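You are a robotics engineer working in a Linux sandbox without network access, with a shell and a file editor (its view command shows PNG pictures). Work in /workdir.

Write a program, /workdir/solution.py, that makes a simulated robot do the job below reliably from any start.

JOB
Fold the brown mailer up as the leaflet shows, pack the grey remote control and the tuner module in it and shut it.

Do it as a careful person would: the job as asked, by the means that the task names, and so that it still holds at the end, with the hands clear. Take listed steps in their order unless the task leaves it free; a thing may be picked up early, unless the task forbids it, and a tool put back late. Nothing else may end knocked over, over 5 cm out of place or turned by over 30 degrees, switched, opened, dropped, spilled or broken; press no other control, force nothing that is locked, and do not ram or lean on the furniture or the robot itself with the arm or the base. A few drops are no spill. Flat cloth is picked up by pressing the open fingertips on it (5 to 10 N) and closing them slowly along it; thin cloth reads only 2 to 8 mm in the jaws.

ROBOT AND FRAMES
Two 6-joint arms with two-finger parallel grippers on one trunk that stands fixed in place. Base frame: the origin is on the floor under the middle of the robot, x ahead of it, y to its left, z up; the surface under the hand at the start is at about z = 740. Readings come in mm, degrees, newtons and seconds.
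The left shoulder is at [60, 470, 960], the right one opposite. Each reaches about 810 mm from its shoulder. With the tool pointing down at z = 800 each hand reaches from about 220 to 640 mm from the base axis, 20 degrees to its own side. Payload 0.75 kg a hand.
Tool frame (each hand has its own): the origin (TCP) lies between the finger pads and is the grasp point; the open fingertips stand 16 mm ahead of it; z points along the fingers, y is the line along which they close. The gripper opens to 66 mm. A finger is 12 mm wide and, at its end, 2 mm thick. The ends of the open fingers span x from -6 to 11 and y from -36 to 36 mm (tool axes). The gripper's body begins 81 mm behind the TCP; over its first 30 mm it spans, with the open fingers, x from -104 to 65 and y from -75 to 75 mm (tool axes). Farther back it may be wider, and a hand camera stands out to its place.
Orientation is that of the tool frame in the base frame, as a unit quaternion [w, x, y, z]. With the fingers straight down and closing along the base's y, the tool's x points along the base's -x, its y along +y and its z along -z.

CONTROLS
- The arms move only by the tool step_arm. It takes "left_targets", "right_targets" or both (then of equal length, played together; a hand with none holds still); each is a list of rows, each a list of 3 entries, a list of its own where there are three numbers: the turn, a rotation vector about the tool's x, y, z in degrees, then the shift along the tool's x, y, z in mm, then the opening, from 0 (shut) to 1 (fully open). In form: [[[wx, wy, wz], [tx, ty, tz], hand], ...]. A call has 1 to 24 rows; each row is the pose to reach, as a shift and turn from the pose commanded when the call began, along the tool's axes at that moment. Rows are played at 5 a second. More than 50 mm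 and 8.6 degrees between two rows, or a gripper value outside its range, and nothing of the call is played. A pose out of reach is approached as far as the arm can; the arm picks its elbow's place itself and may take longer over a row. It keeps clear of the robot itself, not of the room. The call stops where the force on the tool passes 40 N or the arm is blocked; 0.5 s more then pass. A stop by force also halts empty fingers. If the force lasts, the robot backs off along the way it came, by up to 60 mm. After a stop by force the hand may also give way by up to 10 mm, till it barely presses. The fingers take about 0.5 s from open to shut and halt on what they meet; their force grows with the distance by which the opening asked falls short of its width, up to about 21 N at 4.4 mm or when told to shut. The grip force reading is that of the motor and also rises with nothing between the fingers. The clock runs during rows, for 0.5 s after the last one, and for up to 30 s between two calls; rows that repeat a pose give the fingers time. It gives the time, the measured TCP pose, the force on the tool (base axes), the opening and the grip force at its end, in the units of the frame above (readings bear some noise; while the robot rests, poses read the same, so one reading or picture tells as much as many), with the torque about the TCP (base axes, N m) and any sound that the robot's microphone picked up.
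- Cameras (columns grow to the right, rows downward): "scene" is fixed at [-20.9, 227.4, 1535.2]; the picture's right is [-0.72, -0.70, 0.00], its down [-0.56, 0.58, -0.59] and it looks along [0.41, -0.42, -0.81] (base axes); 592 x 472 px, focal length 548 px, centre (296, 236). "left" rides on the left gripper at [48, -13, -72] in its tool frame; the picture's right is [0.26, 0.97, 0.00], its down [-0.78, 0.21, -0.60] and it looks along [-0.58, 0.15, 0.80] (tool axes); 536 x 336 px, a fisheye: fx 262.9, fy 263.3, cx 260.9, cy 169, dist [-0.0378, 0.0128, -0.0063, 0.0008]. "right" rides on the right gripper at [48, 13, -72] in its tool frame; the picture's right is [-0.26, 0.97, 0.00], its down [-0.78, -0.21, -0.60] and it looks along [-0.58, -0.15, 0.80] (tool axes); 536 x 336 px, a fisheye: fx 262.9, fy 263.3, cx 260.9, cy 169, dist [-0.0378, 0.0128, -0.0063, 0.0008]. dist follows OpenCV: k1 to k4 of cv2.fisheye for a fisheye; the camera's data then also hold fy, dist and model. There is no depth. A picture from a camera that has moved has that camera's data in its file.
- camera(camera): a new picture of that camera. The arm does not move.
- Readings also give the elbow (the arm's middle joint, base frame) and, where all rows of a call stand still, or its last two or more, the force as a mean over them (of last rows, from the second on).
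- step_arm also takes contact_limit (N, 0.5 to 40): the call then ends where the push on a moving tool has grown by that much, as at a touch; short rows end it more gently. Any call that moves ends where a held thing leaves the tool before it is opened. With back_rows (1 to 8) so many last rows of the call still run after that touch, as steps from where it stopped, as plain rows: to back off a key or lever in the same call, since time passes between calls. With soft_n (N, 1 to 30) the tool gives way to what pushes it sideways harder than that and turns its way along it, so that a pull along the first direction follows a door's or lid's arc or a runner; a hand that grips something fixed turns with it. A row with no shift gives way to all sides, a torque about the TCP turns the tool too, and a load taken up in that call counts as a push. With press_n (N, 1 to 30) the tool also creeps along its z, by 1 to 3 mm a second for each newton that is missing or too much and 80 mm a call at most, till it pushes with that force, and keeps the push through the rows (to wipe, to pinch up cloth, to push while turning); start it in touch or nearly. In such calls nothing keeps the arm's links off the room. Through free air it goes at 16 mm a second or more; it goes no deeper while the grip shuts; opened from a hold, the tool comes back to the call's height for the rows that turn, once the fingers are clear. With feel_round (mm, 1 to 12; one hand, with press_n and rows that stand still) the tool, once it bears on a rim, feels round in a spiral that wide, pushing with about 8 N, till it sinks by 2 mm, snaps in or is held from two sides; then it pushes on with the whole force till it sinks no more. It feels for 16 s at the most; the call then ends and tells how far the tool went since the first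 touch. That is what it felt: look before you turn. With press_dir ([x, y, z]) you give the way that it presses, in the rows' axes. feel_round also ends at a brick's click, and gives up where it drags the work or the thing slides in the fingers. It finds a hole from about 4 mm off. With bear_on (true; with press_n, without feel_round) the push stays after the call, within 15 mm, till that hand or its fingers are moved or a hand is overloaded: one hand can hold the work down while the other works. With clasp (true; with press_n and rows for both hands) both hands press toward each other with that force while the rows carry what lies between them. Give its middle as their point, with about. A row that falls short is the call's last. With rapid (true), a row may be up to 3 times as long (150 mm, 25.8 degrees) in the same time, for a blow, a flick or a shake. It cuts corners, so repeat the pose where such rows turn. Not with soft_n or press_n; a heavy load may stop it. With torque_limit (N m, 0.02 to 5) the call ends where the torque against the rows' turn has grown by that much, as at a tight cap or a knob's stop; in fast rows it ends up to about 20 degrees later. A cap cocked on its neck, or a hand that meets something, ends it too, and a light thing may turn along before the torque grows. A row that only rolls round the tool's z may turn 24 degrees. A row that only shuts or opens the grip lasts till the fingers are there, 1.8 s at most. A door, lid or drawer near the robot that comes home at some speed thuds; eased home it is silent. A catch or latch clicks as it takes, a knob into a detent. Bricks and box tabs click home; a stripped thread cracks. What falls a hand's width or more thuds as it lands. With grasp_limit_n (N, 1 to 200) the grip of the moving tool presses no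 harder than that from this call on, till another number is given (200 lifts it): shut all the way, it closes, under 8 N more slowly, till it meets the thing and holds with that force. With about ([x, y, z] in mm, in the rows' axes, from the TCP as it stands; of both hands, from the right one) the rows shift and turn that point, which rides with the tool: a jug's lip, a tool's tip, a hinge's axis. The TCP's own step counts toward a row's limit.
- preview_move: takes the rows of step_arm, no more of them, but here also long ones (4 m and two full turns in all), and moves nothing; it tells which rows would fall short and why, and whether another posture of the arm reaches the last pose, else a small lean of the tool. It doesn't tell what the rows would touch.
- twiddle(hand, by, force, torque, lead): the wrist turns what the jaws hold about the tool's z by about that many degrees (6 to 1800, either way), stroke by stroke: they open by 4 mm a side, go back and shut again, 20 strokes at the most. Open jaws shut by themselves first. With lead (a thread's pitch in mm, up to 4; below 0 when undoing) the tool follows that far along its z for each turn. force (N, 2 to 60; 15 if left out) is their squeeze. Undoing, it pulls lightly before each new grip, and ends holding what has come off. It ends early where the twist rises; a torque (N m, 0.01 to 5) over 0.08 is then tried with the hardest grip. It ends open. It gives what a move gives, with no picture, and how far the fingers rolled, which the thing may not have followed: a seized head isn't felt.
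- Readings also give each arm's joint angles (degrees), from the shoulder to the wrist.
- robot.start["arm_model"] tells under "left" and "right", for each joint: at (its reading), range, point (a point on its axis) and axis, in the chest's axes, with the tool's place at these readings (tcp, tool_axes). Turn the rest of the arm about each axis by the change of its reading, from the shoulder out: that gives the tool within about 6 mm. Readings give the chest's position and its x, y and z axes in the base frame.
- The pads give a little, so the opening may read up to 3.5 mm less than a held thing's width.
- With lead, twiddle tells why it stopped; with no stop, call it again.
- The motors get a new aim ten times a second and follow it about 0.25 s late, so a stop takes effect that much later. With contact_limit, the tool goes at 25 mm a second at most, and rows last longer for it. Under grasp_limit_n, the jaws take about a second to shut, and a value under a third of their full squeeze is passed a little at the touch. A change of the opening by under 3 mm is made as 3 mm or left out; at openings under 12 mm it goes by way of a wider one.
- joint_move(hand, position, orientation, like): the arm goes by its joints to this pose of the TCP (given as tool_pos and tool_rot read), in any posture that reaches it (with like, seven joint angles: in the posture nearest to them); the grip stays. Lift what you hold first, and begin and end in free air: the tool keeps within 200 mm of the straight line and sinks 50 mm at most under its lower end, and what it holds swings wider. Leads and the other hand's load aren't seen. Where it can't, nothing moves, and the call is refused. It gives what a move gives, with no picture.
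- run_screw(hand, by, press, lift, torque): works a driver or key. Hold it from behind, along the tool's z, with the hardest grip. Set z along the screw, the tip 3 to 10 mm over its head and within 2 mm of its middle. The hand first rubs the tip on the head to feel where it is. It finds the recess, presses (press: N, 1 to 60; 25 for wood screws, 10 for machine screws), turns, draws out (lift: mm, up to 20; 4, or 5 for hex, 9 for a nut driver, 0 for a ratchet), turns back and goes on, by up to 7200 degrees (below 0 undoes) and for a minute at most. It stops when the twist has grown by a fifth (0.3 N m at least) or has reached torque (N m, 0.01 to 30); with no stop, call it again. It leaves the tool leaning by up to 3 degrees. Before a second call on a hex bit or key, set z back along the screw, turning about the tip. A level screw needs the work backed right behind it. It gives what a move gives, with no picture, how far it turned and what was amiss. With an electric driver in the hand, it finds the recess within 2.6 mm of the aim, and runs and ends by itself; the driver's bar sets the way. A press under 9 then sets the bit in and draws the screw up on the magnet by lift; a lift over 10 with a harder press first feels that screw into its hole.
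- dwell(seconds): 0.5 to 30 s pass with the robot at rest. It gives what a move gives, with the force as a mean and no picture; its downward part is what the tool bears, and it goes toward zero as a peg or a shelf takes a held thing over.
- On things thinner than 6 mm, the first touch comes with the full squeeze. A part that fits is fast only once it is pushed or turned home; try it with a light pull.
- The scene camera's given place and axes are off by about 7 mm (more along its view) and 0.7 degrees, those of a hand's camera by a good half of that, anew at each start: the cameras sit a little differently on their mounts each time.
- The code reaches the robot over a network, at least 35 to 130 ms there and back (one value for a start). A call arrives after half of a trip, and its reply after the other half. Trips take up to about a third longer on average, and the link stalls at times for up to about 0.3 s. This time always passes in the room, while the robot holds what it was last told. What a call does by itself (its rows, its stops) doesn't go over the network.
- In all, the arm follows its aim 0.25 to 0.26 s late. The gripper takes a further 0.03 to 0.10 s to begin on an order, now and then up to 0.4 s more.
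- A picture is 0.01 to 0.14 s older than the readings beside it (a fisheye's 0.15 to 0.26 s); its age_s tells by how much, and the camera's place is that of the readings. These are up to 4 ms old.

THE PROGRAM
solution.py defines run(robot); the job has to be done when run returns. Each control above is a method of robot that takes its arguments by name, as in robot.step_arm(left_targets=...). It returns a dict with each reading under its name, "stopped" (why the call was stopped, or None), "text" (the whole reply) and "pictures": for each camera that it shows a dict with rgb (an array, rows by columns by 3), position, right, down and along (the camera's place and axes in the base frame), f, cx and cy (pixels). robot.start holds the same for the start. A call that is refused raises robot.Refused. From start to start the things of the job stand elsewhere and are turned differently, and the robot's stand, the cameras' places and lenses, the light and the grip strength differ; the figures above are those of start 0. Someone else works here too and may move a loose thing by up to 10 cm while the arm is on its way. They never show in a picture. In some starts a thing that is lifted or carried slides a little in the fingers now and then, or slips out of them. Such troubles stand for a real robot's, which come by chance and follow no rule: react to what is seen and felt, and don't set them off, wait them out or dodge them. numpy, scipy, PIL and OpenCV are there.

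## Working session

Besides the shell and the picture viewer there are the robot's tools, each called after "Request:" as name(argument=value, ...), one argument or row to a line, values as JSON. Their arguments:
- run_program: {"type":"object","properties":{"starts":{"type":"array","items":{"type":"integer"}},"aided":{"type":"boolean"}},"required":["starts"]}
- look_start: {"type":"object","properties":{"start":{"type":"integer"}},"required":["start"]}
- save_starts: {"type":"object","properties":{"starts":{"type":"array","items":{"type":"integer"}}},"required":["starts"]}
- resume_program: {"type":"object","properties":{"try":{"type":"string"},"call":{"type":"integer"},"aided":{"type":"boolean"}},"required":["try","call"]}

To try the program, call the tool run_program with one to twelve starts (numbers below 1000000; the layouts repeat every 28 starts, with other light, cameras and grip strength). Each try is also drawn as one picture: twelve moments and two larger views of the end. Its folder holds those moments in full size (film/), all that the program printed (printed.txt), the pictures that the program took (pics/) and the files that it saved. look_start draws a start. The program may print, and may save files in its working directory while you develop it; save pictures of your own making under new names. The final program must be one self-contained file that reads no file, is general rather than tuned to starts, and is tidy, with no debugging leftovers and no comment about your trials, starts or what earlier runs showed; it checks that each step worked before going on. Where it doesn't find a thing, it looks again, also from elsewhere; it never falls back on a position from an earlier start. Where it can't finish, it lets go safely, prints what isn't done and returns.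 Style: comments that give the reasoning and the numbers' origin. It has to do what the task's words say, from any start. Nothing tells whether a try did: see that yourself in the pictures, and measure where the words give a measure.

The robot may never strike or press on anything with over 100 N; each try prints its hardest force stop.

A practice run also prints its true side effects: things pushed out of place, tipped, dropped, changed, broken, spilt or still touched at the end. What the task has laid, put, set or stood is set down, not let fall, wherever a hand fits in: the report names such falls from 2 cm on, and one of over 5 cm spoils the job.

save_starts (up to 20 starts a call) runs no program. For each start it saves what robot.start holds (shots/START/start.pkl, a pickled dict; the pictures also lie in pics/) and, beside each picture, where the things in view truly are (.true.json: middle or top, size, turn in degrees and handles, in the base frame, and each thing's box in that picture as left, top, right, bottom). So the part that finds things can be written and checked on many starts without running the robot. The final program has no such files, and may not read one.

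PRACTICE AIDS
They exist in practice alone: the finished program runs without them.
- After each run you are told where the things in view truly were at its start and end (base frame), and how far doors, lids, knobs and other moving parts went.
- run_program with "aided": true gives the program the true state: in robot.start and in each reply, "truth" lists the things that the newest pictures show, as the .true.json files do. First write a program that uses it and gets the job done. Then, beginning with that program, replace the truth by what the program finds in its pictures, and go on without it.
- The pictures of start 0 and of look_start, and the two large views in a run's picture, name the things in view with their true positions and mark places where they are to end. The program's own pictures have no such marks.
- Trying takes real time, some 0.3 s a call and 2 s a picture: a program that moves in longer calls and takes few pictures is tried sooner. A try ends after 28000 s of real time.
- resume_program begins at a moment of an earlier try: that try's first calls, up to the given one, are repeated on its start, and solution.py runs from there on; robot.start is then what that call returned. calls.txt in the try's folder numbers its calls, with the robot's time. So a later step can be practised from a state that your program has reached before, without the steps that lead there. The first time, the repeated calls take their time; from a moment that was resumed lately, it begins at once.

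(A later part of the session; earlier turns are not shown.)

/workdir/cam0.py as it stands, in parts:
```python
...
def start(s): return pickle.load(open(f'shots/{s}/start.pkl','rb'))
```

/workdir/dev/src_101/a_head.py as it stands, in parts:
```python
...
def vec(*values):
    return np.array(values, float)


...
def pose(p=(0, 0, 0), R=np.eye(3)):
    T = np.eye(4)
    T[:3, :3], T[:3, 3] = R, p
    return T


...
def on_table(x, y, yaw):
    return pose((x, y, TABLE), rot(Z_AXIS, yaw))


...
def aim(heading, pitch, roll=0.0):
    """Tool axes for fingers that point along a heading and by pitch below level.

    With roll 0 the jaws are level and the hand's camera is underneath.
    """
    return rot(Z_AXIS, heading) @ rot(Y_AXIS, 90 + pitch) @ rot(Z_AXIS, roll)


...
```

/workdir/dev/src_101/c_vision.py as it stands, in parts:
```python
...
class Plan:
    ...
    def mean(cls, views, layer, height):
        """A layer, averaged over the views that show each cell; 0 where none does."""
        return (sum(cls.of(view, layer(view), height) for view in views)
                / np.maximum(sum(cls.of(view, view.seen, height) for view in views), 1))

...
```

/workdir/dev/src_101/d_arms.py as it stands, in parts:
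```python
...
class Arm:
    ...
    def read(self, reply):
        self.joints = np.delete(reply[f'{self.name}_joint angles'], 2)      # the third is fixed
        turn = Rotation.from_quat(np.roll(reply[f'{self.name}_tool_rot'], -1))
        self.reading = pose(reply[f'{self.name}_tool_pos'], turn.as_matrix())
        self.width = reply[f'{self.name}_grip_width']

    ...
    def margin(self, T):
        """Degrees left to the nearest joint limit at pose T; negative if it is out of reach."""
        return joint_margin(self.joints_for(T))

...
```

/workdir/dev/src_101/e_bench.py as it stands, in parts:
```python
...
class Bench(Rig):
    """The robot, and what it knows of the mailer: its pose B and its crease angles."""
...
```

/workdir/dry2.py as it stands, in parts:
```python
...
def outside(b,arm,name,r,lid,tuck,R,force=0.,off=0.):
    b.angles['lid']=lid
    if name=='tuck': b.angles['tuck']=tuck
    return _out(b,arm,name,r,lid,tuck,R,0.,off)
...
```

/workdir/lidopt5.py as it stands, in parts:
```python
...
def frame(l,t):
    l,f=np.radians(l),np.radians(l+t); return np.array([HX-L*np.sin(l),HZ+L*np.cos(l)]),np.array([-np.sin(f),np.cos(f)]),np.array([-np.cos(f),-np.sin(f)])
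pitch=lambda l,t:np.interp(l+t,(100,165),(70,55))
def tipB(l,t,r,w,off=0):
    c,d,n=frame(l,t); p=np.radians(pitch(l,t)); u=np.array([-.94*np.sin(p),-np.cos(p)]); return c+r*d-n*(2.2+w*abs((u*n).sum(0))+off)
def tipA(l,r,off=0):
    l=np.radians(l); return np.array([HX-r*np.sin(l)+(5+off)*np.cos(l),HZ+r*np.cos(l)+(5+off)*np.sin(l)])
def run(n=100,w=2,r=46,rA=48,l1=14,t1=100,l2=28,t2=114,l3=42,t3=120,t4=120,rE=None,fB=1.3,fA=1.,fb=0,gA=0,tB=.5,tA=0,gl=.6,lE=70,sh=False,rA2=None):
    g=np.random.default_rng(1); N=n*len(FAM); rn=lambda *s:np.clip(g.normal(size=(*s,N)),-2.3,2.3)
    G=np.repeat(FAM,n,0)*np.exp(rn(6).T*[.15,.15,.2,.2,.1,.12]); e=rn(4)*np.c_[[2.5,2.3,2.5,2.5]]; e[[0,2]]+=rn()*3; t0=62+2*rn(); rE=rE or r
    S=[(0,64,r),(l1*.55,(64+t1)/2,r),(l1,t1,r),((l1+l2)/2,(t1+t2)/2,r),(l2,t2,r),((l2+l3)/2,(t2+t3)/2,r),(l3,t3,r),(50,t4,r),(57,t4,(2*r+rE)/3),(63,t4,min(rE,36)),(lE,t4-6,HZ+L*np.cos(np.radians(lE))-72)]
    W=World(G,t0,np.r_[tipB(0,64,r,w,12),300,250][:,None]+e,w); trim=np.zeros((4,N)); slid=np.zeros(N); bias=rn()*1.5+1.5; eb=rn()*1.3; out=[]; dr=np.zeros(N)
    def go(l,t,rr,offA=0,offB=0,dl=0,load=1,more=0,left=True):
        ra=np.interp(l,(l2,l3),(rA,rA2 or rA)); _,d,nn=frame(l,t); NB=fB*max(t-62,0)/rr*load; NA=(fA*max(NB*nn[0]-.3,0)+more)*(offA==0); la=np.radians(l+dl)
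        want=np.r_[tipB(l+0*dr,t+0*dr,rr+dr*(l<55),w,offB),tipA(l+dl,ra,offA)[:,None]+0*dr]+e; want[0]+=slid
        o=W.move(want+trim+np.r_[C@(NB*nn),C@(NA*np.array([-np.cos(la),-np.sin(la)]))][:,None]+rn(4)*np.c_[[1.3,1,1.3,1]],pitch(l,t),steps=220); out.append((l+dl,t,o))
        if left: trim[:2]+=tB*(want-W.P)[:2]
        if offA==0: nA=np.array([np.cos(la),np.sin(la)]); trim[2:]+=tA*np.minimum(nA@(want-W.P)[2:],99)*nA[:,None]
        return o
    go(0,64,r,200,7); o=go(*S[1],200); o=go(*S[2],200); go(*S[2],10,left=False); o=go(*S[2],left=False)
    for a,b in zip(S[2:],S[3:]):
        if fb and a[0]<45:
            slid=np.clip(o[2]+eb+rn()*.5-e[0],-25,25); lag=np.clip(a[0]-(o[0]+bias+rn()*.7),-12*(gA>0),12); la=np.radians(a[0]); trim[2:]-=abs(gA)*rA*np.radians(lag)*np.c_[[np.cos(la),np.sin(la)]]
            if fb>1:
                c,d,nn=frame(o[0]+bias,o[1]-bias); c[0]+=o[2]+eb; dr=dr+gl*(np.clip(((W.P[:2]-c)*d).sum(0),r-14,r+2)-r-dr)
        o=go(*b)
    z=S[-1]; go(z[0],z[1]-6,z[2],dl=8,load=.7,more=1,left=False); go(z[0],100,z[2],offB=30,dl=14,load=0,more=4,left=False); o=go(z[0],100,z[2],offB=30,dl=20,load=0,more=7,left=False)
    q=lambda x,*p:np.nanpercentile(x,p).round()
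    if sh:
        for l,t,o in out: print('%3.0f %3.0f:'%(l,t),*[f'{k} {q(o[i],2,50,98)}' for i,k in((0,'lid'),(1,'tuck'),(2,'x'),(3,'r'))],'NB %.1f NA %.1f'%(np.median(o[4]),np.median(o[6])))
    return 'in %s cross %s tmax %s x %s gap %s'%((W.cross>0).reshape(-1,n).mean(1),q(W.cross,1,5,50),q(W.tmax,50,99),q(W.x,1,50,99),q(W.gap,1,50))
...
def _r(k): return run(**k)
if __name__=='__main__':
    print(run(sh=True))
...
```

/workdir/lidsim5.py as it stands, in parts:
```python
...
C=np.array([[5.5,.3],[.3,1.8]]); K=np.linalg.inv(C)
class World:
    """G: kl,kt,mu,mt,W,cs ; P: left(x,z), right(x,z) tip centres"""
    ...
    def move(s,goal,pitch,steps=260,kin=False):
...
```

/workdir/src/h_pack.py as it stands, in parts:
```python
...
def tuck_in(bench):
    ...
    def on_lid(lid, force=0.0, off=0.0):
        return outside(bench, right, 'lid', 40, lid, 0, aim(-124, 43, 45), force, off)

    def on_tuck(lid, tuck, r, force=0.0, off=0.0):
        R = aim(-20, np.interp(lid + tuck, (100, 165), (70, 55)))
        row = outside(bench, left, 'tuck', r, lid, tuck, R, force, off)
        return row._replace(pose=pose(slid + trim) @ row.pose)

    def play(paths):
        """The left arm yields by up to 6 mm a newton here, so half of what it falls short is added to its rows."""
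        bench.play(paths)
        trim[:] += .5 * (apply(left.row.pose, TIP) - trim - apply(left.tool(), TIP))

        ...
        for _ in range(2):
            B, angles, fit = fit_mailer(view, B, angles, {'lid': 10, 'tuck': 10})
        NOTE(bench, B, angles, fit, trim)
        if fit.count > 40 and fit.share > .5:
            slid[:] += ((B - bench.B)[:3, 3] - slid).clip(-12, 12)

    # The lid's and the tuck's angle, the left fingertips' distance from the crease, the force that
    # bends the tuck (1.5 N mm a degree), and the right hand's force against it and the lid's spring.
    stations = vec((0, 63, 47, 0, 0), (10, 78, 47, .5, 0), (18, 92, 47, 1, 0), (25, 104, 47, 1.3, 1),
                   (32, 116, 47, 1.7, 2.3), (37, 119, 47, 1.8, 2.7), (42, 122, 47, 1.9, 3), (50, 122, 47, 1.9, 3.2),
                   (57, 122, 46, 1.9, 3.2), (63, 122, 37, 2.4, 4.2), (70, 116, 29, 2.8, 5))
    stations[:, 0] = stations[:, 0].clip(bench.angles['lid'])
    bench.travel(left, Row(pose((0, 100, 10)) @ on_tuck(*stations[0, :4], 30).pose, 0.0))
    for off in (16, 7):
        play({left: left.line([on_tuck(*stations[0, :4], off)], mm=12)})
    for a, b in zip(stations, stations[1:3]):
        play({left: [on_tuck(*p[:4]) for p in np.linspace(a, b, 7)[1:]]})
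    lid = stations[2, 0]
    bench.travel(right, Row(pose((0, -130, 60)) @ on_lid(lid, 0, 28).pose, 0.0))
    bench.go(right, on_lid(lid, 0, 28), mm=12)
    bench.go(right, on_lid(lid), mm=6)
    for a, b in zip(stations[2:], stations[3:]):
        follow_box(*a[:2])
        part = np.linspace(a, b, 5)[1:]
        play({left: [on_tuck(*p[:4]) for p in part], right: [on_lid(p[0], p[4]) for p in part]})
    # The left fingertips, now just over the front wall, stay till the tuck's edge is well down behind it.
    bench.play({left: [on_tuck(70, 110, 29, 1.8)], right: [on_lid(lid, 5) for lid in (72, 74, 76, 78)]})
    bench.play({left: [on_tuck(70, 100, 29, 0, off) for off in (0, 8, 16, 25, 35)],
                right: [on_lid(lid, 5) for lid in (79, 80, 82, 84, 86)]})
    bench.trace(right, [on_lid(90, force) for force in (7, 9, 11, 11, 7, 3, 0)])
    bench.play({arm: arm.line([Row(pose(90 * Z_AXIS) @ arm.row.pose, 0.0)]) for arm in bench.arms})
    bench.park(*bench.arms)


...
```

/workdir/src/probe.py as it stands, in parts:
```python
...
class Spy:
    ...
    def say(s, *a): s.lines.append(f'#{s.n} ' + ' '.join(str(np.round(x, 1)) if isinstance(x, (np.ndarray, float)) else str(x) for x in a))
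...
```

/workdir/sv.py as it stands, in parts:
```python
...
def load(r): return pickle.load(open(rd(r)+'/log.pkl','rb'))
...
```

```bash
cd /workdir && cat > lidopt6.py <<'E'
from lidsim5 import *
from lidopt5 import frame,pitch,tipB,tipA
from multiprocessing import Pool
FAM=np.array([[4.3,1,.63,.22,1.2,.9,1.2],[6.4,1.5,.6,.22,1.8,.9,1.2],[5.6,1.55,1.5,.14,1,.9,6.5],[4,1.5,.4,.28,1.2,.9,3],[2.6,1.4,.7,.3,1.8,.9,2]])
D0=dict(r=43,rA=55,rA2=58,l1=14,t1=90,l2=28,t2=114,t3=121,rE=30,fB=1.5,fA=2.,fL=.03,gA=.6,gR=.1,gl=.7,gb=0.,tB=.5,lE=70,r2=43)
def run(n=60,w=5.5,sh=False,seed=1,top=60,**k):
    k=type('K',(),{**D0,**k}); g=np.random.default_rng(seed); N=n*len(FAM); rn=lambda *s:np.clip(g.normal(size=(*s,N)),-2.3,2.3); r=k.r
    G=np.repeat(FAM,n,0)*np.exp(rn(7).T*[.12,.12,.25,.25,.1,.12,.3]); e=rn(4)*np.c_[[2.5,2.3,2.5,2.5]]; e[[0,2]]+=rn()*3.5; t0=61+2*rn(); lag0=np.c_[[3.5,-2.5,0,-4]]
    ls=[k.l1,(k.l1+k.l2)/2,k.l2,*np.linspace(k.l2,k.lE,7)[1:]]; S=[(0,63,r),(k.l1*.55,(63+k.t1)/2,r)]+[(l,np.interp(l,(k.l1,k.l2,44,62,70),(k.t1,k.t2,k.t3,k.t3,k.t3-6)),np.interp(l,(k.l1,k.l2,55,70),(r,k.r2,k.r2,k.rE))) for l in ls]
    W=World(G,t0,np.r_[tipB(0,63,r,w,12),300,250][:,None]+e,w); trim=np.zeros((4,N)); slid=np.zeros(N); bias=rn()*1.2+2; eb=rn()*1.2; out=[]; back=np.zeros(N)
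    def go(l,t,rr,offA=0,offB=0,dl=0,load=1,more=0,left=True):
        ra=np.interp(l,(k.l1,50),(k.rA,k.rA2)); _,d,nn=frame(l,t); NB=k.fB*max(t-62,0)/rr*load; NA=(k.fA*max(NB*nn[0]-.3,0)+k.fL*(l-k.l1)+more)*(offA==0); la=np.radians(l+dl)
        want=np.r_[tipB(l-back,t+0*back,np.minimum(rr+0*back,99) if l<56 else rr+back*1.6,w,offB),tipA(l+dl,ra,offA)[:,None]+0*back]+e; want[0]+=slid; want[2]+=k.gb*slid
        o=W.move(want+trim+lag0+np.r_[C@(NB*nn),C@(NA*np.array([-np.cos(la),-np.sin(la)]))][:,None]+rn(4)*np.c_[[1.3,1,1.3,1]],pitch(l,t),steps=170); out.append((l+dl,t,o))
        if left: trim[:2]+=k.tB*(want-W.P)[:2]
        return o
    go(0,63,r,200,7); o=go(*S[1],200); o=go(*S[2],200); go(*S[2],10,left=False); o=go(*S[2],left=False)
    for a,b in zip(S[2:],S[3:]):
        slid=np.clip(o[2]+eb+rn()*.5-e[0],-35,35); la=np.radians(a[0])
        if a[0]<top:
            lag=np.clip(a[0]-(o[0]+bias-2+rn()*.7+(o[0]>45)*abs(rn())*5),-12,12); trim[2:]-=np.where(lag>0,k.gA,k.gR)*k.rA*np.radians(lag)*np.c_[[np.cos(la),np.sin(la)]]; back=k.gl*lag
        else: back=back*.5
        o=go(*b)
    z=S[-1]; back=back*.5; go(z[0],z[1]-6,z[2],dl=8,load=.7,more=2,left=False); go(z[0],100,z[2],offB=30,dl=14,load=0,more=4,left=False); o=go(z[0],100,z[2],offB=30,dl=20,load=0,more=7,left=False)
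    q=lambda x,*p:np.nanpercentile(x,p).round(); c=np.nan_to_num(W.cross,nan=-10)
    if sh:
        for l,t,o in out: print('%3.0f %3.0f:'%(l,t),*[f'{k} {q(o[i],2,50,98)}' for i,k in((0,'lid'),(1,'tuck'),(2,'x'),(3,'r'))],'NB %.1f NA %.1f'%(np.median(o[4]),np.median(o[6])))
    cost=np.mean(np.clip(12-c,0,20)**2/40+np.clip(W.tmax-129,0,15)**2/40+np.clip(abs(W.x)-15,0,30)**2/400)
    return cost,'%.2f in %s cross %s tmax %s x %s gap %s'%(cost,(c>0).reshape(-1,n).mean(1),q(c,1,5,50),q(W.tmax,50,99),q(W.x,1,50,99),q(W.gap,1,50))
def _r(k): return run(**k)
if __name__=='__main__':
    print(run()[1]); print(run(r=47,r2=47,rA=40,rA2=40,l1=18,t1=92,l2=32,t2=116,t3=122,fL=0,gA=0,gR=0,gl=0,sh=True)[1],flush=True)
    names=list(D0); m=np.array([D0[x] for x in names],float); s=np.array([4,10,10,4,6,5,5,2,4,.4,.7,.03,.3,.2,.4,.4,.2,2,4]); g=np.random.default_rng(0)
    lo=np.array([30,25,25,6,75,20,95,112,24,.5,0,0,0,0,0,0,0,64,30]); hi=np.array([49,85,85,24,105,40,124,126,40,2.5,4,.15,1.2,1,1.2,1,.9,74,50])
    with Pool(2) as p:
        for it in range(14):
            X=np.clip(m+s*g.normal(size=(36,len(m))),lo,hi); X[0]=m; o=p.map(_r,[dict(zip(names,x),seed=it,n=40) for x in X]); el=np.argsort([x[0] for x in o])[:8]; m=X[el].mean(0); s=.65*s+.4*X[el].std(0)
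            if it%4==1: print(o[0][1],flush=True)
    b=dict(zip(names,m.round(2).tolist())); print(b); print(run(n=150,sh=True,**b)[1])
E
time python3 lidopt6.py
```

```text
0.95 in [0.97 0.87 0.95 0.98 1.  ] cross [-10.   3.  14.] tmax [122. 141.] x [-89.  -0.  44.] gap [-3.  2.]
  0  63: lid [0. 0. 0.] tuck [57. 61. 66.] x [-0.  0.  0.] r [ 0.  0. 52.] NB 0.0 NA 0.0
 10  78: lid [ 7. 11. 13.] tuck [73. 77. 82.] x [-1. -0.  0.] r [38. 47. 55.] NB 0.5 NA 0.0
 18  92: lid [ 7. 19. 23.] tuck [84. 91. 98.] x [-1.  0.  0.] r [ 0. 47. 55.] NB 0.9 NA 0.0
 18  92: lid [ 3. 19. 23.] tuck [61. 91. 97.] x [-1.  0.  0.] r [ 0. 48. 55.] NB 0.9 NA 0.0
 18  92: lid [ 6. 20. 24.] tuck [61. 90. 97.] x [-6. -0.  0.] r [ 0. 48. 55.] NB 0.9 NA 0.2
 25 104: lid [ 6. 26. 32.] tuck [ 61. 103. 110.] x [-15.  -0.   1.] r [ 0. 39. 52.] NB 1.5 NA 1.2
 32 116: lid [ 6. 34. 40.] tuck [ 61. 116. 123.] x [-25.  -0.   3.] r [ 0. 39. 52.] NB 1.9 NA 2.3
 38 119: lid [ 4. 39. 46.] tuck [ 61. 119. 125.] x [-32.  -0.   3.] r [ 0. 39. 52.] NB 2.0 NA 2.9
 45 122: lid [ 3. 45. 52.] tuck [ 61. 122. 128.] x [-38.  -0.   3.] r [ 0. 40. 54.] NB 2.0 NA 3.3
 51 122: lid [ 2. 52. 58.] tuck [ 61. 122. 127.] x [-42.  -0.   3.] r [ 0. 41. 54.] NB 1.9 NA 3.4
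 57 122: lid [ 2. 56. 63.] tuck [ 61. 122. 129.] x [-45.  -0.   3.] r [ 0. 41. 58.] NB 1.9 NA 4.0
 64 121: lid [ 1. 60. 66.] tuck [ 61. 121. 128.] x [-47.  -1.   3.] r [ 0. 41. 55.] NB 1.9 NA 5.5
 70 116: lid [ 1. 63. 70.] tuck [ 61. 117. 123.] x [-50.  -1.   2.] r [ 0. 39. 58.] NB 1.9 NA 6.7
 78 110: lid [ 0. 69. 80.] tuck [ 61. 103. 115.] x [-50.  -1.   3.] r [ 0. 29. 54.] NB 1.6 NA 7.2
 84 100: lid [ 0. 80. 91.] tuck [ 61.  93. 103.] x [-51.  -1.   2.] r [ 0.  0. 52.] NB 0.0 NA 5.5
 90 100: lid [ 0. 91. 91.] tuck [ 61.  88. 103.] x [-52.  -1.   1.] r [ 0.  0. 51.] NB 0.0 NA 7.9
2.50 in [0.95 0.72 0.25 0.98 1.  ] cross [-33. -10.  15.] tmax [124. 130.] x [-53.  -1.   4.] gap [-3.  3.]
0.45 in [1.   0.97 0.97 1.   1.  ] cross [ 5.  9. 15.] tmax [123. 131.] x [-69.  -0.  14.] gap [-5.  1.]
0.09 in [1. 1. 1. 1. 1.] cross [ 6.  9. 16.] tmax [123. 132.] x [-20.   0.  30.] gap [-0.  5.]
0.10 in [1.   1.   1.   0.97 1.  ] cross [ 9. 11. 17.] tmax [124. 133.] x [-14.   0.  30.] gap [-2.  4.]
0.01 in [1. 1. 1. 1. 1.] cross [10. 12. 18.] tmax [125. 131.] x [-11.  -0.  16.] gap [-4.  2.]
{'r': 47.63, 'rA': 69.41, 'rA2': 61.0, 'l1': 7.65, 't1': 97.85, 'l2': 27.94, 't2': 109.0, 't3': 121.55, 'rE': 36.36, 'fB': 1.58, 'fA': 2.0, 'fL': 0.01, 'gA': 0.41, 'gR': 0.08, 'gl': 0.17, 'gb': 0.11, 'tB': 0.67, 'lE': 65.61, 'r2': 46.89}
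  0  63: lid [0. 0. 0.] tuck [57. 61. 65.] x [-0.  0.  0.] r [ 0.  0. 51.] NB 0.0 NA 0.0
  4  80: lid [4. 7. 9.] tuck [73. 77. 82.] x [-0. -0.  0.] r [38. 46. 54.] NB 0.5 NA 0.0
  8  98: lid [ 8. 11. 14.] tuck [ 91.  96. 102.] x [-0.  0.  0.] r [34. 46. 54.] NB 1.1 NA 0.0
  8  98: lid [ 8. 11. 14.] tuck [ 90.  95. 101.] x [-0.  0.  1.] r [34. 46. 54.] NB 1.0 NA 0.0
  8  98: lid [ 8. 11. 14.] tuck [ 89.  95. 101.] x [-0.  0.  1.] r [34. 46. 54.] NB 1.0 NA 0.0
 18 103: lid [17. 21. 26.] tuck [ 94. 101. 108.] x [-1.  0.  1.] r [29. 37. 47.] NB 1.5 NA 0.5
 28 109: lid [28. 32. 37.] tuck [ 99. 106. 113.] x [-2.  0.  4.] r [30. 36. 43.] NB 1.8 NA 1.5
 34 114: lid [34. 39. 44.] tuck [105. 112. 119.] x [-3.  0.  8.] r [30. 36. 43.] NB 2.0 NA 2.1
 40 119: lid [41. 45. 51.] tuck [109. 118. 126.] x [-3.  0. 12.] r [30. 36. 42.] NB 2.2 NA 2.7
 47 122: lid [47. 52. 57.] tuck [113. 122. 130.] x [-3.  0. 16.] r [30. 36. 43.] NB 2.3 NA 2.9
 53 122: lid [54. 59. 63.] tuck [113. 122. 128.] x [-3.  0. 21.] r [30. 36. 44.] NB 2.2 NA 2.7
 59 122: lid [58. 62. 67.] tuck [114. 122. 128.] x [-3.  0. 24.] r [29. 36. 44.] NB 2.2 NA 3.5
 66 119: lid [63. 67. 71.] tuck [112. 119. 126.] x [-3.  0. 26.] r [28. 35. 43.] NB 2.2 NA 4.2
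 74 113: lid [67. 74. 79.] tuck [ 98. 103. 112.] x [-3.  1. 27.] r [11. 23. 38.] NB 1.9 NA 5.0
 80 100: lid [77. 83. 88.] tuck [92. 96. 99.] x [-6.  0. 26.] r [0. 0. 0.] NB 0.0 NA 3.1
 86 100: lid [88. 91. 91.] tuck [88. 88. 91.] x [-6.  0. 26.] r [0. 0. 0.] NB 0.0 NA 4.6
0.05 in [1. 1. 1. 1. 1.] cross [ 8. 11. 17.] tmax [124. 132.] x [-7.  0. 35.] gap [-5.  1.]
real	3m20.584s
user	5m58.103s
sys	0m0.076s
```

```bash
cd /workdir && cat > /tmp/o.py <<'E'
import sys; sys.path.insert(0,'/workdir')
import lidopt6; from lidopt6 import *
lidopt6.FAM=np.r_[FAM,[[2,1.5,.25,.28,1.2,.9,3],[8,1.5,.4,.22,1.3,.9,3]]]
b=dict(n=100,r=46,r2=46,rA=64,rA2=62,l1=8,t1=97,l2=28,t2=111,t3=122,rE=31,fB=1.55,fA=2,fL=0,gA=.4,gR=0,gl=0,gb=0,tB=.6,lE=66)
V=[{},dict(rA=56,rA2=56),dict(rA=72,rA2=72),dict(gA=0),dict(gA=.7),dict(r=43),dict(r2=43),dict(l1=12),dict(t2=116),dict(lE=70,rE=28),dict(fA=2.6),dict(fA=1.4),dict(top=45),dict(gl=.3),dict(gb=.3),dict(t1=90)]
def f(v): return run(**{**b,**v})[1]
with Pool(2) as p:
    for v,o in zip(V,p.map(f,V)): print(o,v)
E
python3 /tmp/o.py
```

```text
0.73 in [1.   1.   0.99 1.   1.   0.68 0.96] cross [-33.  -1.  17.] tmax [125. 134.] x [-38.  -0.  60.] gap [-1.  6.] {}
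0.75 in [1.   1.   0.95 1.   1.   0.76 0.89] cross [-33.  -7.  17.] tmax [125. 133.] x [-65.  -0.  58.] gap [-0.  6.] {'rA': 56, 'rA2': 56}
0.86 in [1.   1.   1.   1.   1.   0.57 0.98] cross [-32. -10.  17.] tmax [125. 134.] x [-26.  -0.  63.] gap [-0.  5.] {'rA': 72, 'rA2': 72}
0.73 in [1.   1.   0.99 1.   1.   0.68 0.96] cross [-33.  -1.  17.] tmax [125. 134.] x [-32.  -0.  60.] gap [-1.  6.] {'gA': 0}
0.76 in [1.   1.   0.99 1.   1.   0.68 0.95] cross [-33.  -2.  18.] tmax [125. 134.] x [-48.  -0.  60.] gap [-1.  6.] {'gA': 0.7}
0.79 in [1.   1.   0.98 1.   1.   0.65 0.99] cross [-33.  -0.  17.] tmax [125. 134.] x [-31.  -0.  61.] gap [-1.  6.] {'r': 43}
0.72 in [1.   1.   0.97 1.   1.   0.7  0.96] cross [-35.  -3.  17.] tmax [125. 135.] x [-39.  -0.  58.] gap [0. 6.] {'r2': 43}
0.68 in [1.   1.   0.97 1.   1.   0.77 0.94] cross [-31.   4.  17.] tmax [125. 134.] x [-62.  -0.  59.] gap [-1.  6.] {'l1': 12}
0.68 in [1.   1.   0.99 1.   1.   0.72 0.97] cross [-33.   2.  17.] tmax [125. 133.] x [-39.  -0.  60.] gap [-0.  6.] {'t2': 116}
0.77 in [1.   1.   0.99 1.   1.   0.7  0.95] cross [-31.  -0.  17.] tmax [125. 135.] x [-52.  -0.  54.] gap [-1.  5.] {'lE': 70, 'rE': 28}
0.77 in [1.   1.   0.99 1.   1.   0.68 0.97] cross [-34.  -1.  18.] tmax [126. 136.] x [-32.  -0.  58.] gap [-0.  6.] {'fA': 2.6}
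0.72 in [1.   1.   0.99 1.   1.   0.68 0.96] cross [-31.  -3.  16.] tmax [124. 132.] x [-47.  -0.  61.] gap [-1.  5.] {'fA': 1.4}
0.68 in [1.   1.   0.99 1.   1.   0.68 0.97] cross [-33.  -1.  18.] tmax [125. 134.] x [-28.  -0.  60.] gap [-1.  5.] {'top': 45}
0.79 in [1.   1.   0.99 1.   1.   0.69 0.94] cross [-33.  -6.  17.] tmax [124. 132.] x [-38.  -0.  63.] gap [-1.  5.] {'gl': 0.3}
0.70 in [1.   1.   0.99 1.   1.   0.69 0.98] cross [-31.   0.  17.] tmax [125. 133.] x [-40.  -0.  62.] gap [-1.  6.] {'gb': 0.3}
0.68 in [1.   1.   0.99 1.   1.   0.74 0.96] cross [-31.   3.  17.] tmax [125. 134.] x [-35.  -0.  60.] gap [-1.  6.] {'t1': 90}
```

```bash
cd /workdir && python3 - <<'E'
p='src/h_pack.py'; s=open(p).read()
s=s.replace("'lid', 40, lid, 0, aim(-124","'lid', 62, lid, 0, aim(-124")
a=s.index("    stations = vec((0, 63"); b=s.index("    stations[:, 0] =")
s=s[:a]+'''    stations = vec((0, 63, 45, 0, 0), (5, 78, 45, .5, 0), (10, 94, 45, 1.1, 0), (19, 104, 45, 1.4, 1),
                   (28, 114, 45, 1.8, 2.2), (35, 118, 45, 1.9, 2.8), (42, 121, 45, 2, 3.2), (49, 122, 45, 2.1, 3.5),
                   (56, 122, 44, 2.1, 3.6), (62, 122, 37, 2.5, 4.4), (67, 118, 32, 2.7, 4.8))
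'''+s[b:]
s=s.replace("trim[:] += .5 *","trim[:] += .6 *").replace("so half of what","so most of what")
s=s.replace("on_tuck(70, 110, 29, 1.8)], right: [on_lid(lid, 5) for lid in (72, 74, 76, 78)]","on_tuck(67, 112, 32, 1.8)], right: [on_lid(lid, 5) for lid in (69, 71, 73, 75)]")
s=s.replace("on_tuck(70, 100, 29, 0, off)","on_tuck(67, 100, 32, 0, off)").replace("(79, 80, 82, 84, 86)","(76, 78, 80, 82, 85)").replace("(7, 9, 11, 11, 7, 3, 0)","(6, 7, 8, 8, 6, 3, 0)")
open(p,'w').write(s)
E
./mk.sh && python3 dry2.py shut_lid 345 -45 0 | cut -c1-200;  python3 dry2.py shut_lid 385 0 8 | cut -c1-200; ./mk.sh "" 104_start48 crease_left
cat > lt.sh <<'E'
#!/bin/bash
# compact lid trace of the last N runs
cd /workdir; for d in $(ls -d runs/* | tail -${1:-1}); do echo "== $d"; grep -E 'SEEN|TROUB|check_lid' $d/say.txt | grep -v '\. check' | sed -E 's/^#[0-9]+ //; s/ off .*trim/ trim/; s/ +/ /g' | cut -c1-110;  grep -E '\. tuck_in' $d/say.txt | tail -11 | head -7 | sed -E 's/ F \[[^]]*\] w [0-9.]* o [0-9]*//; s/^#[0-9]+ . tuck_in:[0-9]+//; s/ +/ /g'; done
E
chmod +x lt.sh
```

```text
ok
33 calls 67.8 s
1852', 'tuck_in:1806', 'go:729', 'trace:725', 'play:1984', 'orders_for:649', 'next_order:605'] Trouble('the right hand cannot reach [470. -41. 902.]')
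#12 FAIL ['attempt:1917', '_retreat:2032'] KeyError('strict')
10 calls 22.8 s
#499 MARK crease_left t 1064.2 real 64 
```

Request:
resume_program(
  try="104_start48",
  call=499,
  aided=true,
)

```text
start 48: the program ran to its end; ended at 1135 s after 43 calls; force stops 0; side effects: none; picture: runs/106_start48/film.png
truly, at the start (base frame, mm): brown mailer middle [378.0, -158.0, 741.0], turned -57.0 degrees; grey remote control middle [566.0, -400.0, 749.0], turned 11.0 degrees; brown mailer inside top [381.0, -156.0, 743.0], turned -57.0 degrees; tuner module middle [533.0, 161.0, 748.0], turned 36.0 degrees; brown mailer left back ear middle [387.0, -15.0, 741.0], turned to 0.0 degrees (shut 90.0, open 0.0); brown mailer left wall top middle [292.0, -26.0, 741.0], turned to 0.0 degrees (shut 90.0, open 0.0); brown mailer left outer wall middle [310.0, -54.0, 741.0], turned to -0.0 degrees (shut 90.0, open 0.0); brown mailer left inner wall middle [274.0, 2.0, 741.0], turned to 0.0 degrees (shut 90.0, open 0.0); brown mailer left lid wing middle [466.0, 24.0, 741.0], turned to 0.0 degrees (shut 90.0, open 0.0); brown mailer back wall middle [451.0, -111.0, 741.0], turned to -0.0 degrees (shut 90.0, open 0.0); brown mailer left front ear middle [243.0, -109.0, 741.0], turned to -0.0 degrees (shut 90.0, open 0.0); brown mailer lid middle [522.0, -64.0, 741.0], turned to -0.0 degrees (shut 90.0, open 0.0); brown mailer right inner wall middle [482.0, -318.0, 741.0], turned to 0.0 degrees (shut 90.0, open 0.0); brown mailer right wall top middle [464.0, -290.0, 741.0], turned to 0.0 degrees (shut 90.0, open 0.0); brown mailer front wall middle [305.0, -205.0, 741.0], turned to 0.0 degrees (shut 90.0, open 0.0); brown mailer right front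 ear middle [369.0, -301.0, 741.0], turned to -0.0 degrees (shut 90.0, open 0.0)
truly, at the end (base frame, mm): brown mailer middle [358.0, -46.0, 741.0], turned -92.0 degrees; grey remote control middle [388.0, -40.0, 752.0], turned -2.0 degrees; brown mailer inside top [362.0, -46.0, 743.0], turned -92.0 degrees; tuner module middle [330.0, -41.0, 751.0], turned -3.0 degrees; air blower middle [450.0, 327.0, 796.0], turned -90.0 degrees; brown mailer right wall top middle [355.0, -136.0, 802.0], turned to 91.1 degrees (shut 90.0, open 0.0); swab tube middle [525.0, 327.0, 785.0], turned -90.0 degrees; brown mailer right outer wall middle [354.0, -139.0, 772.0], turned to 89.6 degrees (shut 90.0, open 0.0); brown mailer right lid wing middle [356.0, -127.0, 778.0], turned to 91.7 degrees (shut 90.0, open 0.0); brown mailer right inner wall middle [355.0, -132.0, 772.0], turned to 88.2 degrees (shut 90.0, open 0.0); screen cleaner middle [600.0, 327.0, 792.0], turned -90.0 degrees; brown mailer left wall top middle [361.0, 45.0, 802.0], turned to 91.5 degrees (shut 90.0, open 0.0); caddy middle [480.0, 483.0, 754.0], turned -90.0 degrees; brown mailer lid middle [358.0, -46.0, 800.0], turned to 91.3 degrees (shut 90.0, open 0.0); brown mailer left outer wall middle [361.0, 48.0, 772.0], turned to 89.6 degrees (shut 90.0, open 0.0); brown mailer left inner wall middle [361.0, 41.0, 772.0], turned to 87.8 degrees (shut 90.0, open 0.0)
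truly, parts that move: brown mailer left back ear turns from 90 (shut) to 0 (open) degrees: 0 at the start, 0 to 0 on the way, 0 at the end; brown mailer left wall top turns from 90 (shut) to 0 (open) degrees: 0 at the start, 0 to 91.6 on the way, 91.5 at the end; brown mailer left outer wall turns from 90 (shut) to 0 (open) degrees: -0 at the start, -0 to 89.6 on the way, 89.6 at the end; brown mailer left inner wall turns from 90 (shut) to 0 (open) degrees: 0 at the start, 0 to 87.8 on the way, 87.8 at the end; brown mailer left lid wing turns from 90 (shut) to 0 (open) degrees: 0 at the start, 0 to 93.5 on the way, 93.5 at the end; brown mailer back wall turns from 90 (shut) to 0 (open) degrees: -0 at the start, -0 to 91.3 on the way, 91.1 at the end; brown mailer left front ear turns from 90 (shut) to 0 (open) degrees: -0 at the start, -0 to -0 on the way, -0 at the end; brown mailer lid turns from 90 (shut) to 0 (open) degrees: -0 at the start, -0.5 to 91.3 on the way, 91.3 at the end
ok
```

```bash
cd /workdir && ./lt.sh
```

```text
== runs/106_start48
SEEN lid 15/12 tuck 90/91 slid [0.6 2.2] trim [-4.1 -0.7 2.3]
SEEN lid 21/19 tuck 102/103 slid [-0.2 2.4] trim [-4.6 -0.4 0.1]
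SEEN lid 32/30 tuck 111/116 slid [-0.2 2.5] trim [-4.2 0.3 -1. ]
SEEN lid 37/35 tuck 110/120 slid [-0.7 1.7] trim [-3.5 0.5 -1.7]
SEEN lid 43/42 tuck 111/125 slid [-1.6 1.4] trim [-3.9 0.8 -2.5]
SEEN lid 50/49 tuck 120/128 slid [-2.5 0.3] trim [-4.9 0.1 -2.5]
SEEN lid 58/56 tuck 121/128 slid [-3.2 -0.1] trim [-6.1 -0.4 -2.9]
SEEN lid 63/62 tuck 115/126 slid [-3.1 -0.2] trim [-6.7 -0.7 -1.9]
SURVEY check_lid:4 r True n278 s0.99 e0.19 B [358. -44. -2.] off [-0.5 1. -0.1] lid=87/91 lfear=82/90 rbear=83
SURVEY check_lid:4 r True n293 s1.00 e0.20 B [357. -45. -2.] off [-1. 1.2 0.1] lid=86/91 lfear=82/90 rbear=83/
 l [-49.7 -0.4 73. ] e [8 1 2] lid=65 tuck=122
 r [ 0.6 2.7 88.7] e [ 0 3 -1] 
 l [-61.8 -1.6 70.2] e [ 0 -1 -1] lid=81 tuck=98 B[360 -44 -2]
 r [-3.4 5.1 76. ] e [-1 5 -7] 
 l [-101.9 -1.4 77.4] e [ 0 -1 -4] lid=91 tuck=88 B[358 -45 -2]
 r [-6.9 5.3 66.5] e [-2 5 -6] 
 r [-6.3 -1. 68. ] e [-1 -1 0] 
```

```bash
cd /workdir && cat > /tmp/c.py <<'E'
import sys,itertools; sys.argv=['x']
src=open('/workdir/dry2.py').read(); exec(src[:src.index('LEAF=')])
class R: start=pickle.load(open('/workdir/shots/0/start.pkl','rb'))
b=Bench(R)
for x,y,yaw in((340,0,0),(360,0,0),(360,-45,0),(375,0,0),(375,0,6),(375,0,-6),(375,-45,6),(390,0,0),(390,-45,0)):
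    b.B=on_table(x,y,yaw); out=[]
    for A in (aim(-124,43,45),aim(-118,43,45),aim(-121,43,20)):
        f=lambda l,off,d=(0,0,0):round(b.right.margin(pose(d)@outside(b,b.right,'lid',62,l,0,A,0,off).pose))
        out.append((f(10,28,(0,-130,60)),f(10,28),f(10,18),f(10,0),f(50,0),f(90,0)))
    print(x,y,yaw,*out)
E
python3 /tmp/c.py
```

```text
340 0 0 (19, 18, 20, 23, 22, 17) (21, 22, 24, 27, 23, 17) (39, 21, 22, 25, 29, 27)
360 0 0 (21, 14, 16, 20, 24, 18) (23, 19, 20, 23, 25, 19) (36, 16, 18, 22, 26, 24)
360 -45 0 (16, 21, 23, 22, 17, 12) (18, 25, 26, 24, 18, 12) (39, 23, 24, 27, 31, 29)
375 0 0 (22, 9, 12, 17, 22, 20) (24, 15, 17, 21, 26, 20) (33, 12, 15, 19, 24, 23)
375 0 6 (21, -180, 1, 10, 19, 18) (23, 7, 11, 16, 22, 20) (29, 1, 7, 13, 20, 20)
375 0 -6 (23, 17, 19, 22, 26, 21) (25, 21, 22, 25, 27, 21) (37, 19, 21, 23, 27, 25)
375 -45 6 (16, 11, 14, 18, 17, 12) (18, 16, 19, 22, 18, 13) (32, 14, 16, 20, 26, 25)
390 0 0 (23, 1, 7, 13, 20, 19) (25, 11, 14, 18, 23, 22) (30, 7, 11, 15, 22, 20)
390 -45 0 (18, 14, 16, 20, 19, 14) (20, 18, 20, 24, 21, 15) (33, 16, 18, 22, 27, 25)
```

```bash
cd /workdir && cat > lidopt7.py <<'E'
from lidopt6 import *
def run(S,l0=0,t0=61,n=100,join=2,fB=1.55,fA=2,sh=False,w=5.5,known=0):
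    g=np.random.default_rng(1); N=n*len(FAM); rn=lambda *s:np.clip(g.normal(size=(*s,N)),-2.3,2.3)
    G=np.repeat(FAM,n,0)*np.exp(rn(7).T*[.12,.12,.25,.25,.1,.12,.3]); e=rn(4)*np.c_[[2.5,2.3,2.5,2.5]]; e[[0,2]]+=rn()*3.5; lag0=np.c_[[3.5,-2.5,0,-4]]
    W=World(G,t0+(5 if l0 else 2)*rn(),np.r_[tipB(*S[0][:3],w,30),300,250][:,None]+e,w,l0+(l0>0)*1.5*rn()); trim=np.zeros((4,N)); slid=np.zeros(N); eb=rn()*1.2; out=[]
    def go(l,t,rr,ra,offA=0,offB=0,dl=0,load=1,more=0,left=True):
        _,d,nn=frame(l,t); NB=fB*max(t-62,0)/rr*load; NA=(fA*max(NB*nn[0]-.3,0)+more)*(offA==0); la=np.radians(l+dl)
        want=np.r_[tipB(l,t,rr,w,offB),tipA(l+dl,ra,offA)][:,None]+e; want[0]+=slid
        o=W.move(want+trim+lag0+np.r_[C@(NB*nn),C@(NA*np.array([-np.cos(la),-np.sin(la)]))][:,None]+rn(4)*np.c_[[1.3,1,1.3,1]],pitch(l,t),steps=170); out.append((l+dl,t,o))
        if left: trim[:2]+=.6*(want-W.P)[:2]
        return o
    go(*S[0],200,7)
    for s in S[1:join+1]: go(*s,200)
    go(*S[join],10,left=False); o=go(*S[join],left=False)
    for b in S[join+1:]: slid=np.clip(o[2]+eb+rn()*.5-e[0],-35,35); o=go(*b)
    z=S[-1]; go(z[0],z[1]-6,*z[2:],dl=8,load=.7,more=2,left=False); go(z[0],100,*z[2:],offB=30,dl=16,load=0,more=4,left=False); o=go(z[0],100,*z[2:],offB=30,dl=23,load=0,more=7,left=False)
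    q=lambda x,*p:np.nanpercentile(x,p).round(); c=np.nan_to_num(W.cross,nan=-10)
    if sh:
        for l,t,o in out: print('%3.0f %3.0f:'%(l,t),*[f'{k} {q(o[i],2,50,98)}' for i,k in((0,'lid'),(1,'tuck'),(2,'x'),(3,'r'))],'NB %.1f NA %.1f'%(np.median(o[4]),np.median(o[6])))
    return 'in %s cross %s tmax %s x %s'%((c>0).reshape(-1,n).mean(1),q(c,1,5,50),q(W.tmax,50,99),q(W.x,1,50,99))
def S(low,floor=0,t=122,up=(49,)):
    s=[(0,63,45),(5,78,45),(10,94,45),(19,104,45),(28,114,45),(35,118,45),(42,t-1,45),(49,t,45),(56,t,44),(62,t,37),(67,t-4,32)]
    return [(max(l,floor),tt,r,np.interp(l,(35,49),(low,62))) for l,tt,r in s]
def f(a): return run(S(*a[:3]),**a[3])
if __name__=='__main__':
    V=[(62,0,122,{}),(62,0,120,{}),(62,0,118,{})]+[(low,fl,122,dict(l0=50,t0=50,join=j)) for low in(62,15) for fl in(50,44) for j in(2,1,0)]
    with Pool(2) as p:
        for v,o in zip(V,p.map(f,V)): print(o,v)
E
python3 lidopt7.py
```

```text
in [1.   1.   0.99 1.   1.  ] cross [11. 13. 18.] tmax [126. 134.] x [-41.  -0.  14.] (62, 0, 122, {})
in [1.   1.   0.99 1.   1.  ] cross [ 8. 11. 16.] tmax [123. 131.] x [-41.  -0.  14.] (62, 0, 120, {})
in [1.   1.   0.99 1.   1.  ] cross [ 7.  8. 13.] tmax [121. 128.] x [-41.  -0.  13.] (62, 0, 118, {})
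in [0.43 0.43 0.04 0.02 0.27] cross [-42. -39. -16.] tmax [ 90. 150.] x [-28.  15.  65.] (62, 50, 122, {'l0': 50, 't0': 50, 'join': 2})
in [0.66 0.7  0.15 0.08 0.44] cross [-42. -38.  -7.] tmax [106. 149.] x [-31.  11.  63.] (62, 50, 122, {'l0': 50, 't0': 50, 'join': 1})
in [0.75 0.75 0.19 0.1  0.46] cross [-40. -38.  -5.] tmax [110. 148.] x [-35.  11.  66.] (62, 50, 122, {'l0': 50, 't0': 50, 'join': 0})
in [0.55 0.39 0.01 0.01 0.25] cross [-44. -43. -35.] tmax [ 80. 153.] x [-31.  14.  65.] (62, 44, 122, {'l0': 50, 't0': 50, 'join': 2})
in [0.64 0.46 0.02 0.   0.27] cross [-44. -42. -34.] tmax [ 83. 152.] x [-31.  13.  64.] (62, 44, 122, {'l0': 50, 't0': 50, 'join': 1})
in [0.67 0.47 0.04 0.02 0.31] cross [-44. -42. -34.] tmax [ 85. 153.] x [-33.  14.  66.] (62, 44, 122, {'l0': 50, 't0': 50, 'join': 0})
in [0.32 0.45 0.48 0.05 0.2 ] cross [-45. -44. -27.] tmax [ 85. 147.] x [-47.   5.  65.] (15, 50, 122, {'l0': 50, 't0': 50, 'join': 2})
in [0.8  0.87 0.86 0.32 0.52] cross [-44. -43.  17.] tmax [128. 146.] x [-41.   3.  63.] (15, 50, 122, {'l0': 50, 't0': 50, 'join': 1})
in [0.92 0.92 0.92 0.41 0.61] cross [-44. -42.  18.] tmax [128. 142.] x [-47.   2.  62.] (15, 50, 122, {'l0': 50, 't0': 50, 'join': 0})
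in [0.42 0.43 0.37 0.04 0.21] cross [-45. -44. -31.] tmax [ 76. 145.] x [-46.   2.  66.] (15, 44, 122, {'l0': 50, 't0': 50, 'join': 2})
in [0.81 0.77 0.61 0.16 0.4 ] cross [-45. -43.   6.] tmax [115. 144.] x [-39.   6.  66.] (15, 44, 122, {'l0': 50, 't0': 50, 'join': 1})
in [0.85 0.85 0.62 0.15 0.47] cross [-45. -43.   9.] tmax [118. 146.] x [-42.   8.  66.] (15, 44, 122, {'l0': 50, 't0': 50, 'join': 0})
```

```bash
cd /workdir && cat > /tmp/o.py <<'E'
import sys; sys.path.insert(0,'/workdir')
from lidopt7 import *
def S2(low,floor,up,t=120):
    s=[(0,63,45),(5,78,45),(10,94,45),(19,104,45),(28,113,45),(35,117,45),(42,t,45),(49,t,45),(56,t,44),(62,t,37),(67,t-3,32)]
    return [(max(l,floor),tt,r,np.interp(l,up,(low,62))) for l,tt,r in s]
def f(a): return run(S2(*a[:3]),l0=50,t0=50,join=0,**a[3])
V=[(low,fl,up,k) for low in(15,22) for fl in(50,54) for up,k in(((28,49),{}),((42,62),{}),((35,56),dict(fA=1.3)),((35,56),dict(fA=2.6)))]
with Pool(2) as p:
    for v,o in zip(V,p.map(f,V)): print(o,v)
E
python3 /tmp/o.py
```

```text
in [0.91 0.92 0.92 0.36 0.62] cross [-44. -41.  15.] tmax [125. 138.] x [-45.   2.  61.] (15, 50, (28, 49), {})
in [0.93 0.93 0.85 0.44 0.65] cross [-44. -42.  18.] tmax [128. 142.] x [-55.  -3.  56.] (15, 50, (42, 62), {})
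in [0.92 0.92 0.87 0.43 0.61] cross [-44. -41.  15.] tmax [124. 136.] x [-46.   4.  62.] (15, 50, (35, 56), {'fA': 1.3})
in [0.91 0.92 0.91 0.4  0.63] cross [-44. -43.  18.] tmax [128. 142.] x [-55.  -2.  57.] (15, 50, (35, 56), {'fA': 2.6})
in [0.87 0.9  0.78 0.47 0.58] cross [-43. -30.  14.] tmax [126. 138.] x [-51.  -1.  58.] (15, 54, (28, 49), {})
in [0.81 0.9  0.7  0.45 0.58] cross [-44. -40.  16.] tmax [129. 140.] x [-58.  -9.  42.] (15, 54, (42, 62), {})
in [0.9  0.92 0.76 0.49 0.59] cross [-43. -28.  14.] tmax [124. 135.] x [-47.   0.  58.] (15, 54, (35, 56), {'fA': 1.3})
in [0.84 0.91 0.74 0.42 0.57] cross [-44. -40.  15.] tmax [129. 142.] x [-61.  -6.  51.] (15, 54, (35, 56), {'fA': 2.6})
in [0.84 0.88 0.77 0.29 0.55] cross [-44. -41.  14.] tmax [124. 140.] x [-40.   4.  62.] (22, 50, (28, 49), {})
in [0.87 0.91 0.68 0.37 0.57] cross [-44. -43.  18.] tmax [127. 144.] x [-50.  -1.  56.] (22, 50, (42, 62), {})
in [0.87 0.89 0.71 0.35 0.56] cross [-44. -42.  14.] tmax [124. 138.] x [-39.   6.  63.] (22, 50, (35, 56), {'fA': 1.3})
in [0.84 0.89 0.72 0.28 0.53] cross [-44. -43.  17.] tmax [127. 143.] x [-50.  -0.  60.] (22, 50, (35, 56), {'fA': 2.6})
in [0.72 0.83 0.64 0.37 0.54] cross [-43. -34.  11.] tmax [125. 138.] x [-49.   0.  62.] (22, 54, (28, 49), {})
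in [0.7  0.82 0.56 0.35 0.5 ] cross [-44. -41.  12.] tmax [128. 144.] x [-52.  -5.  56.] (22, 54, (42, 62), {})
in [0.79 0.86 0.63 0.41 0.55] cross [-43. -35.  12.] tmax [124. 138.] x [-48.   2.  59.] (22, 54, (35, 56), {'fA': 1.3})
in [0.69 0.82 0.58 0.3  0.5 ] cross [-44. -41.  12.] tmax [128. 143.] x [-52.  -4.  58.] (22, 54, (35, 56), {'fA': 2.6})
```

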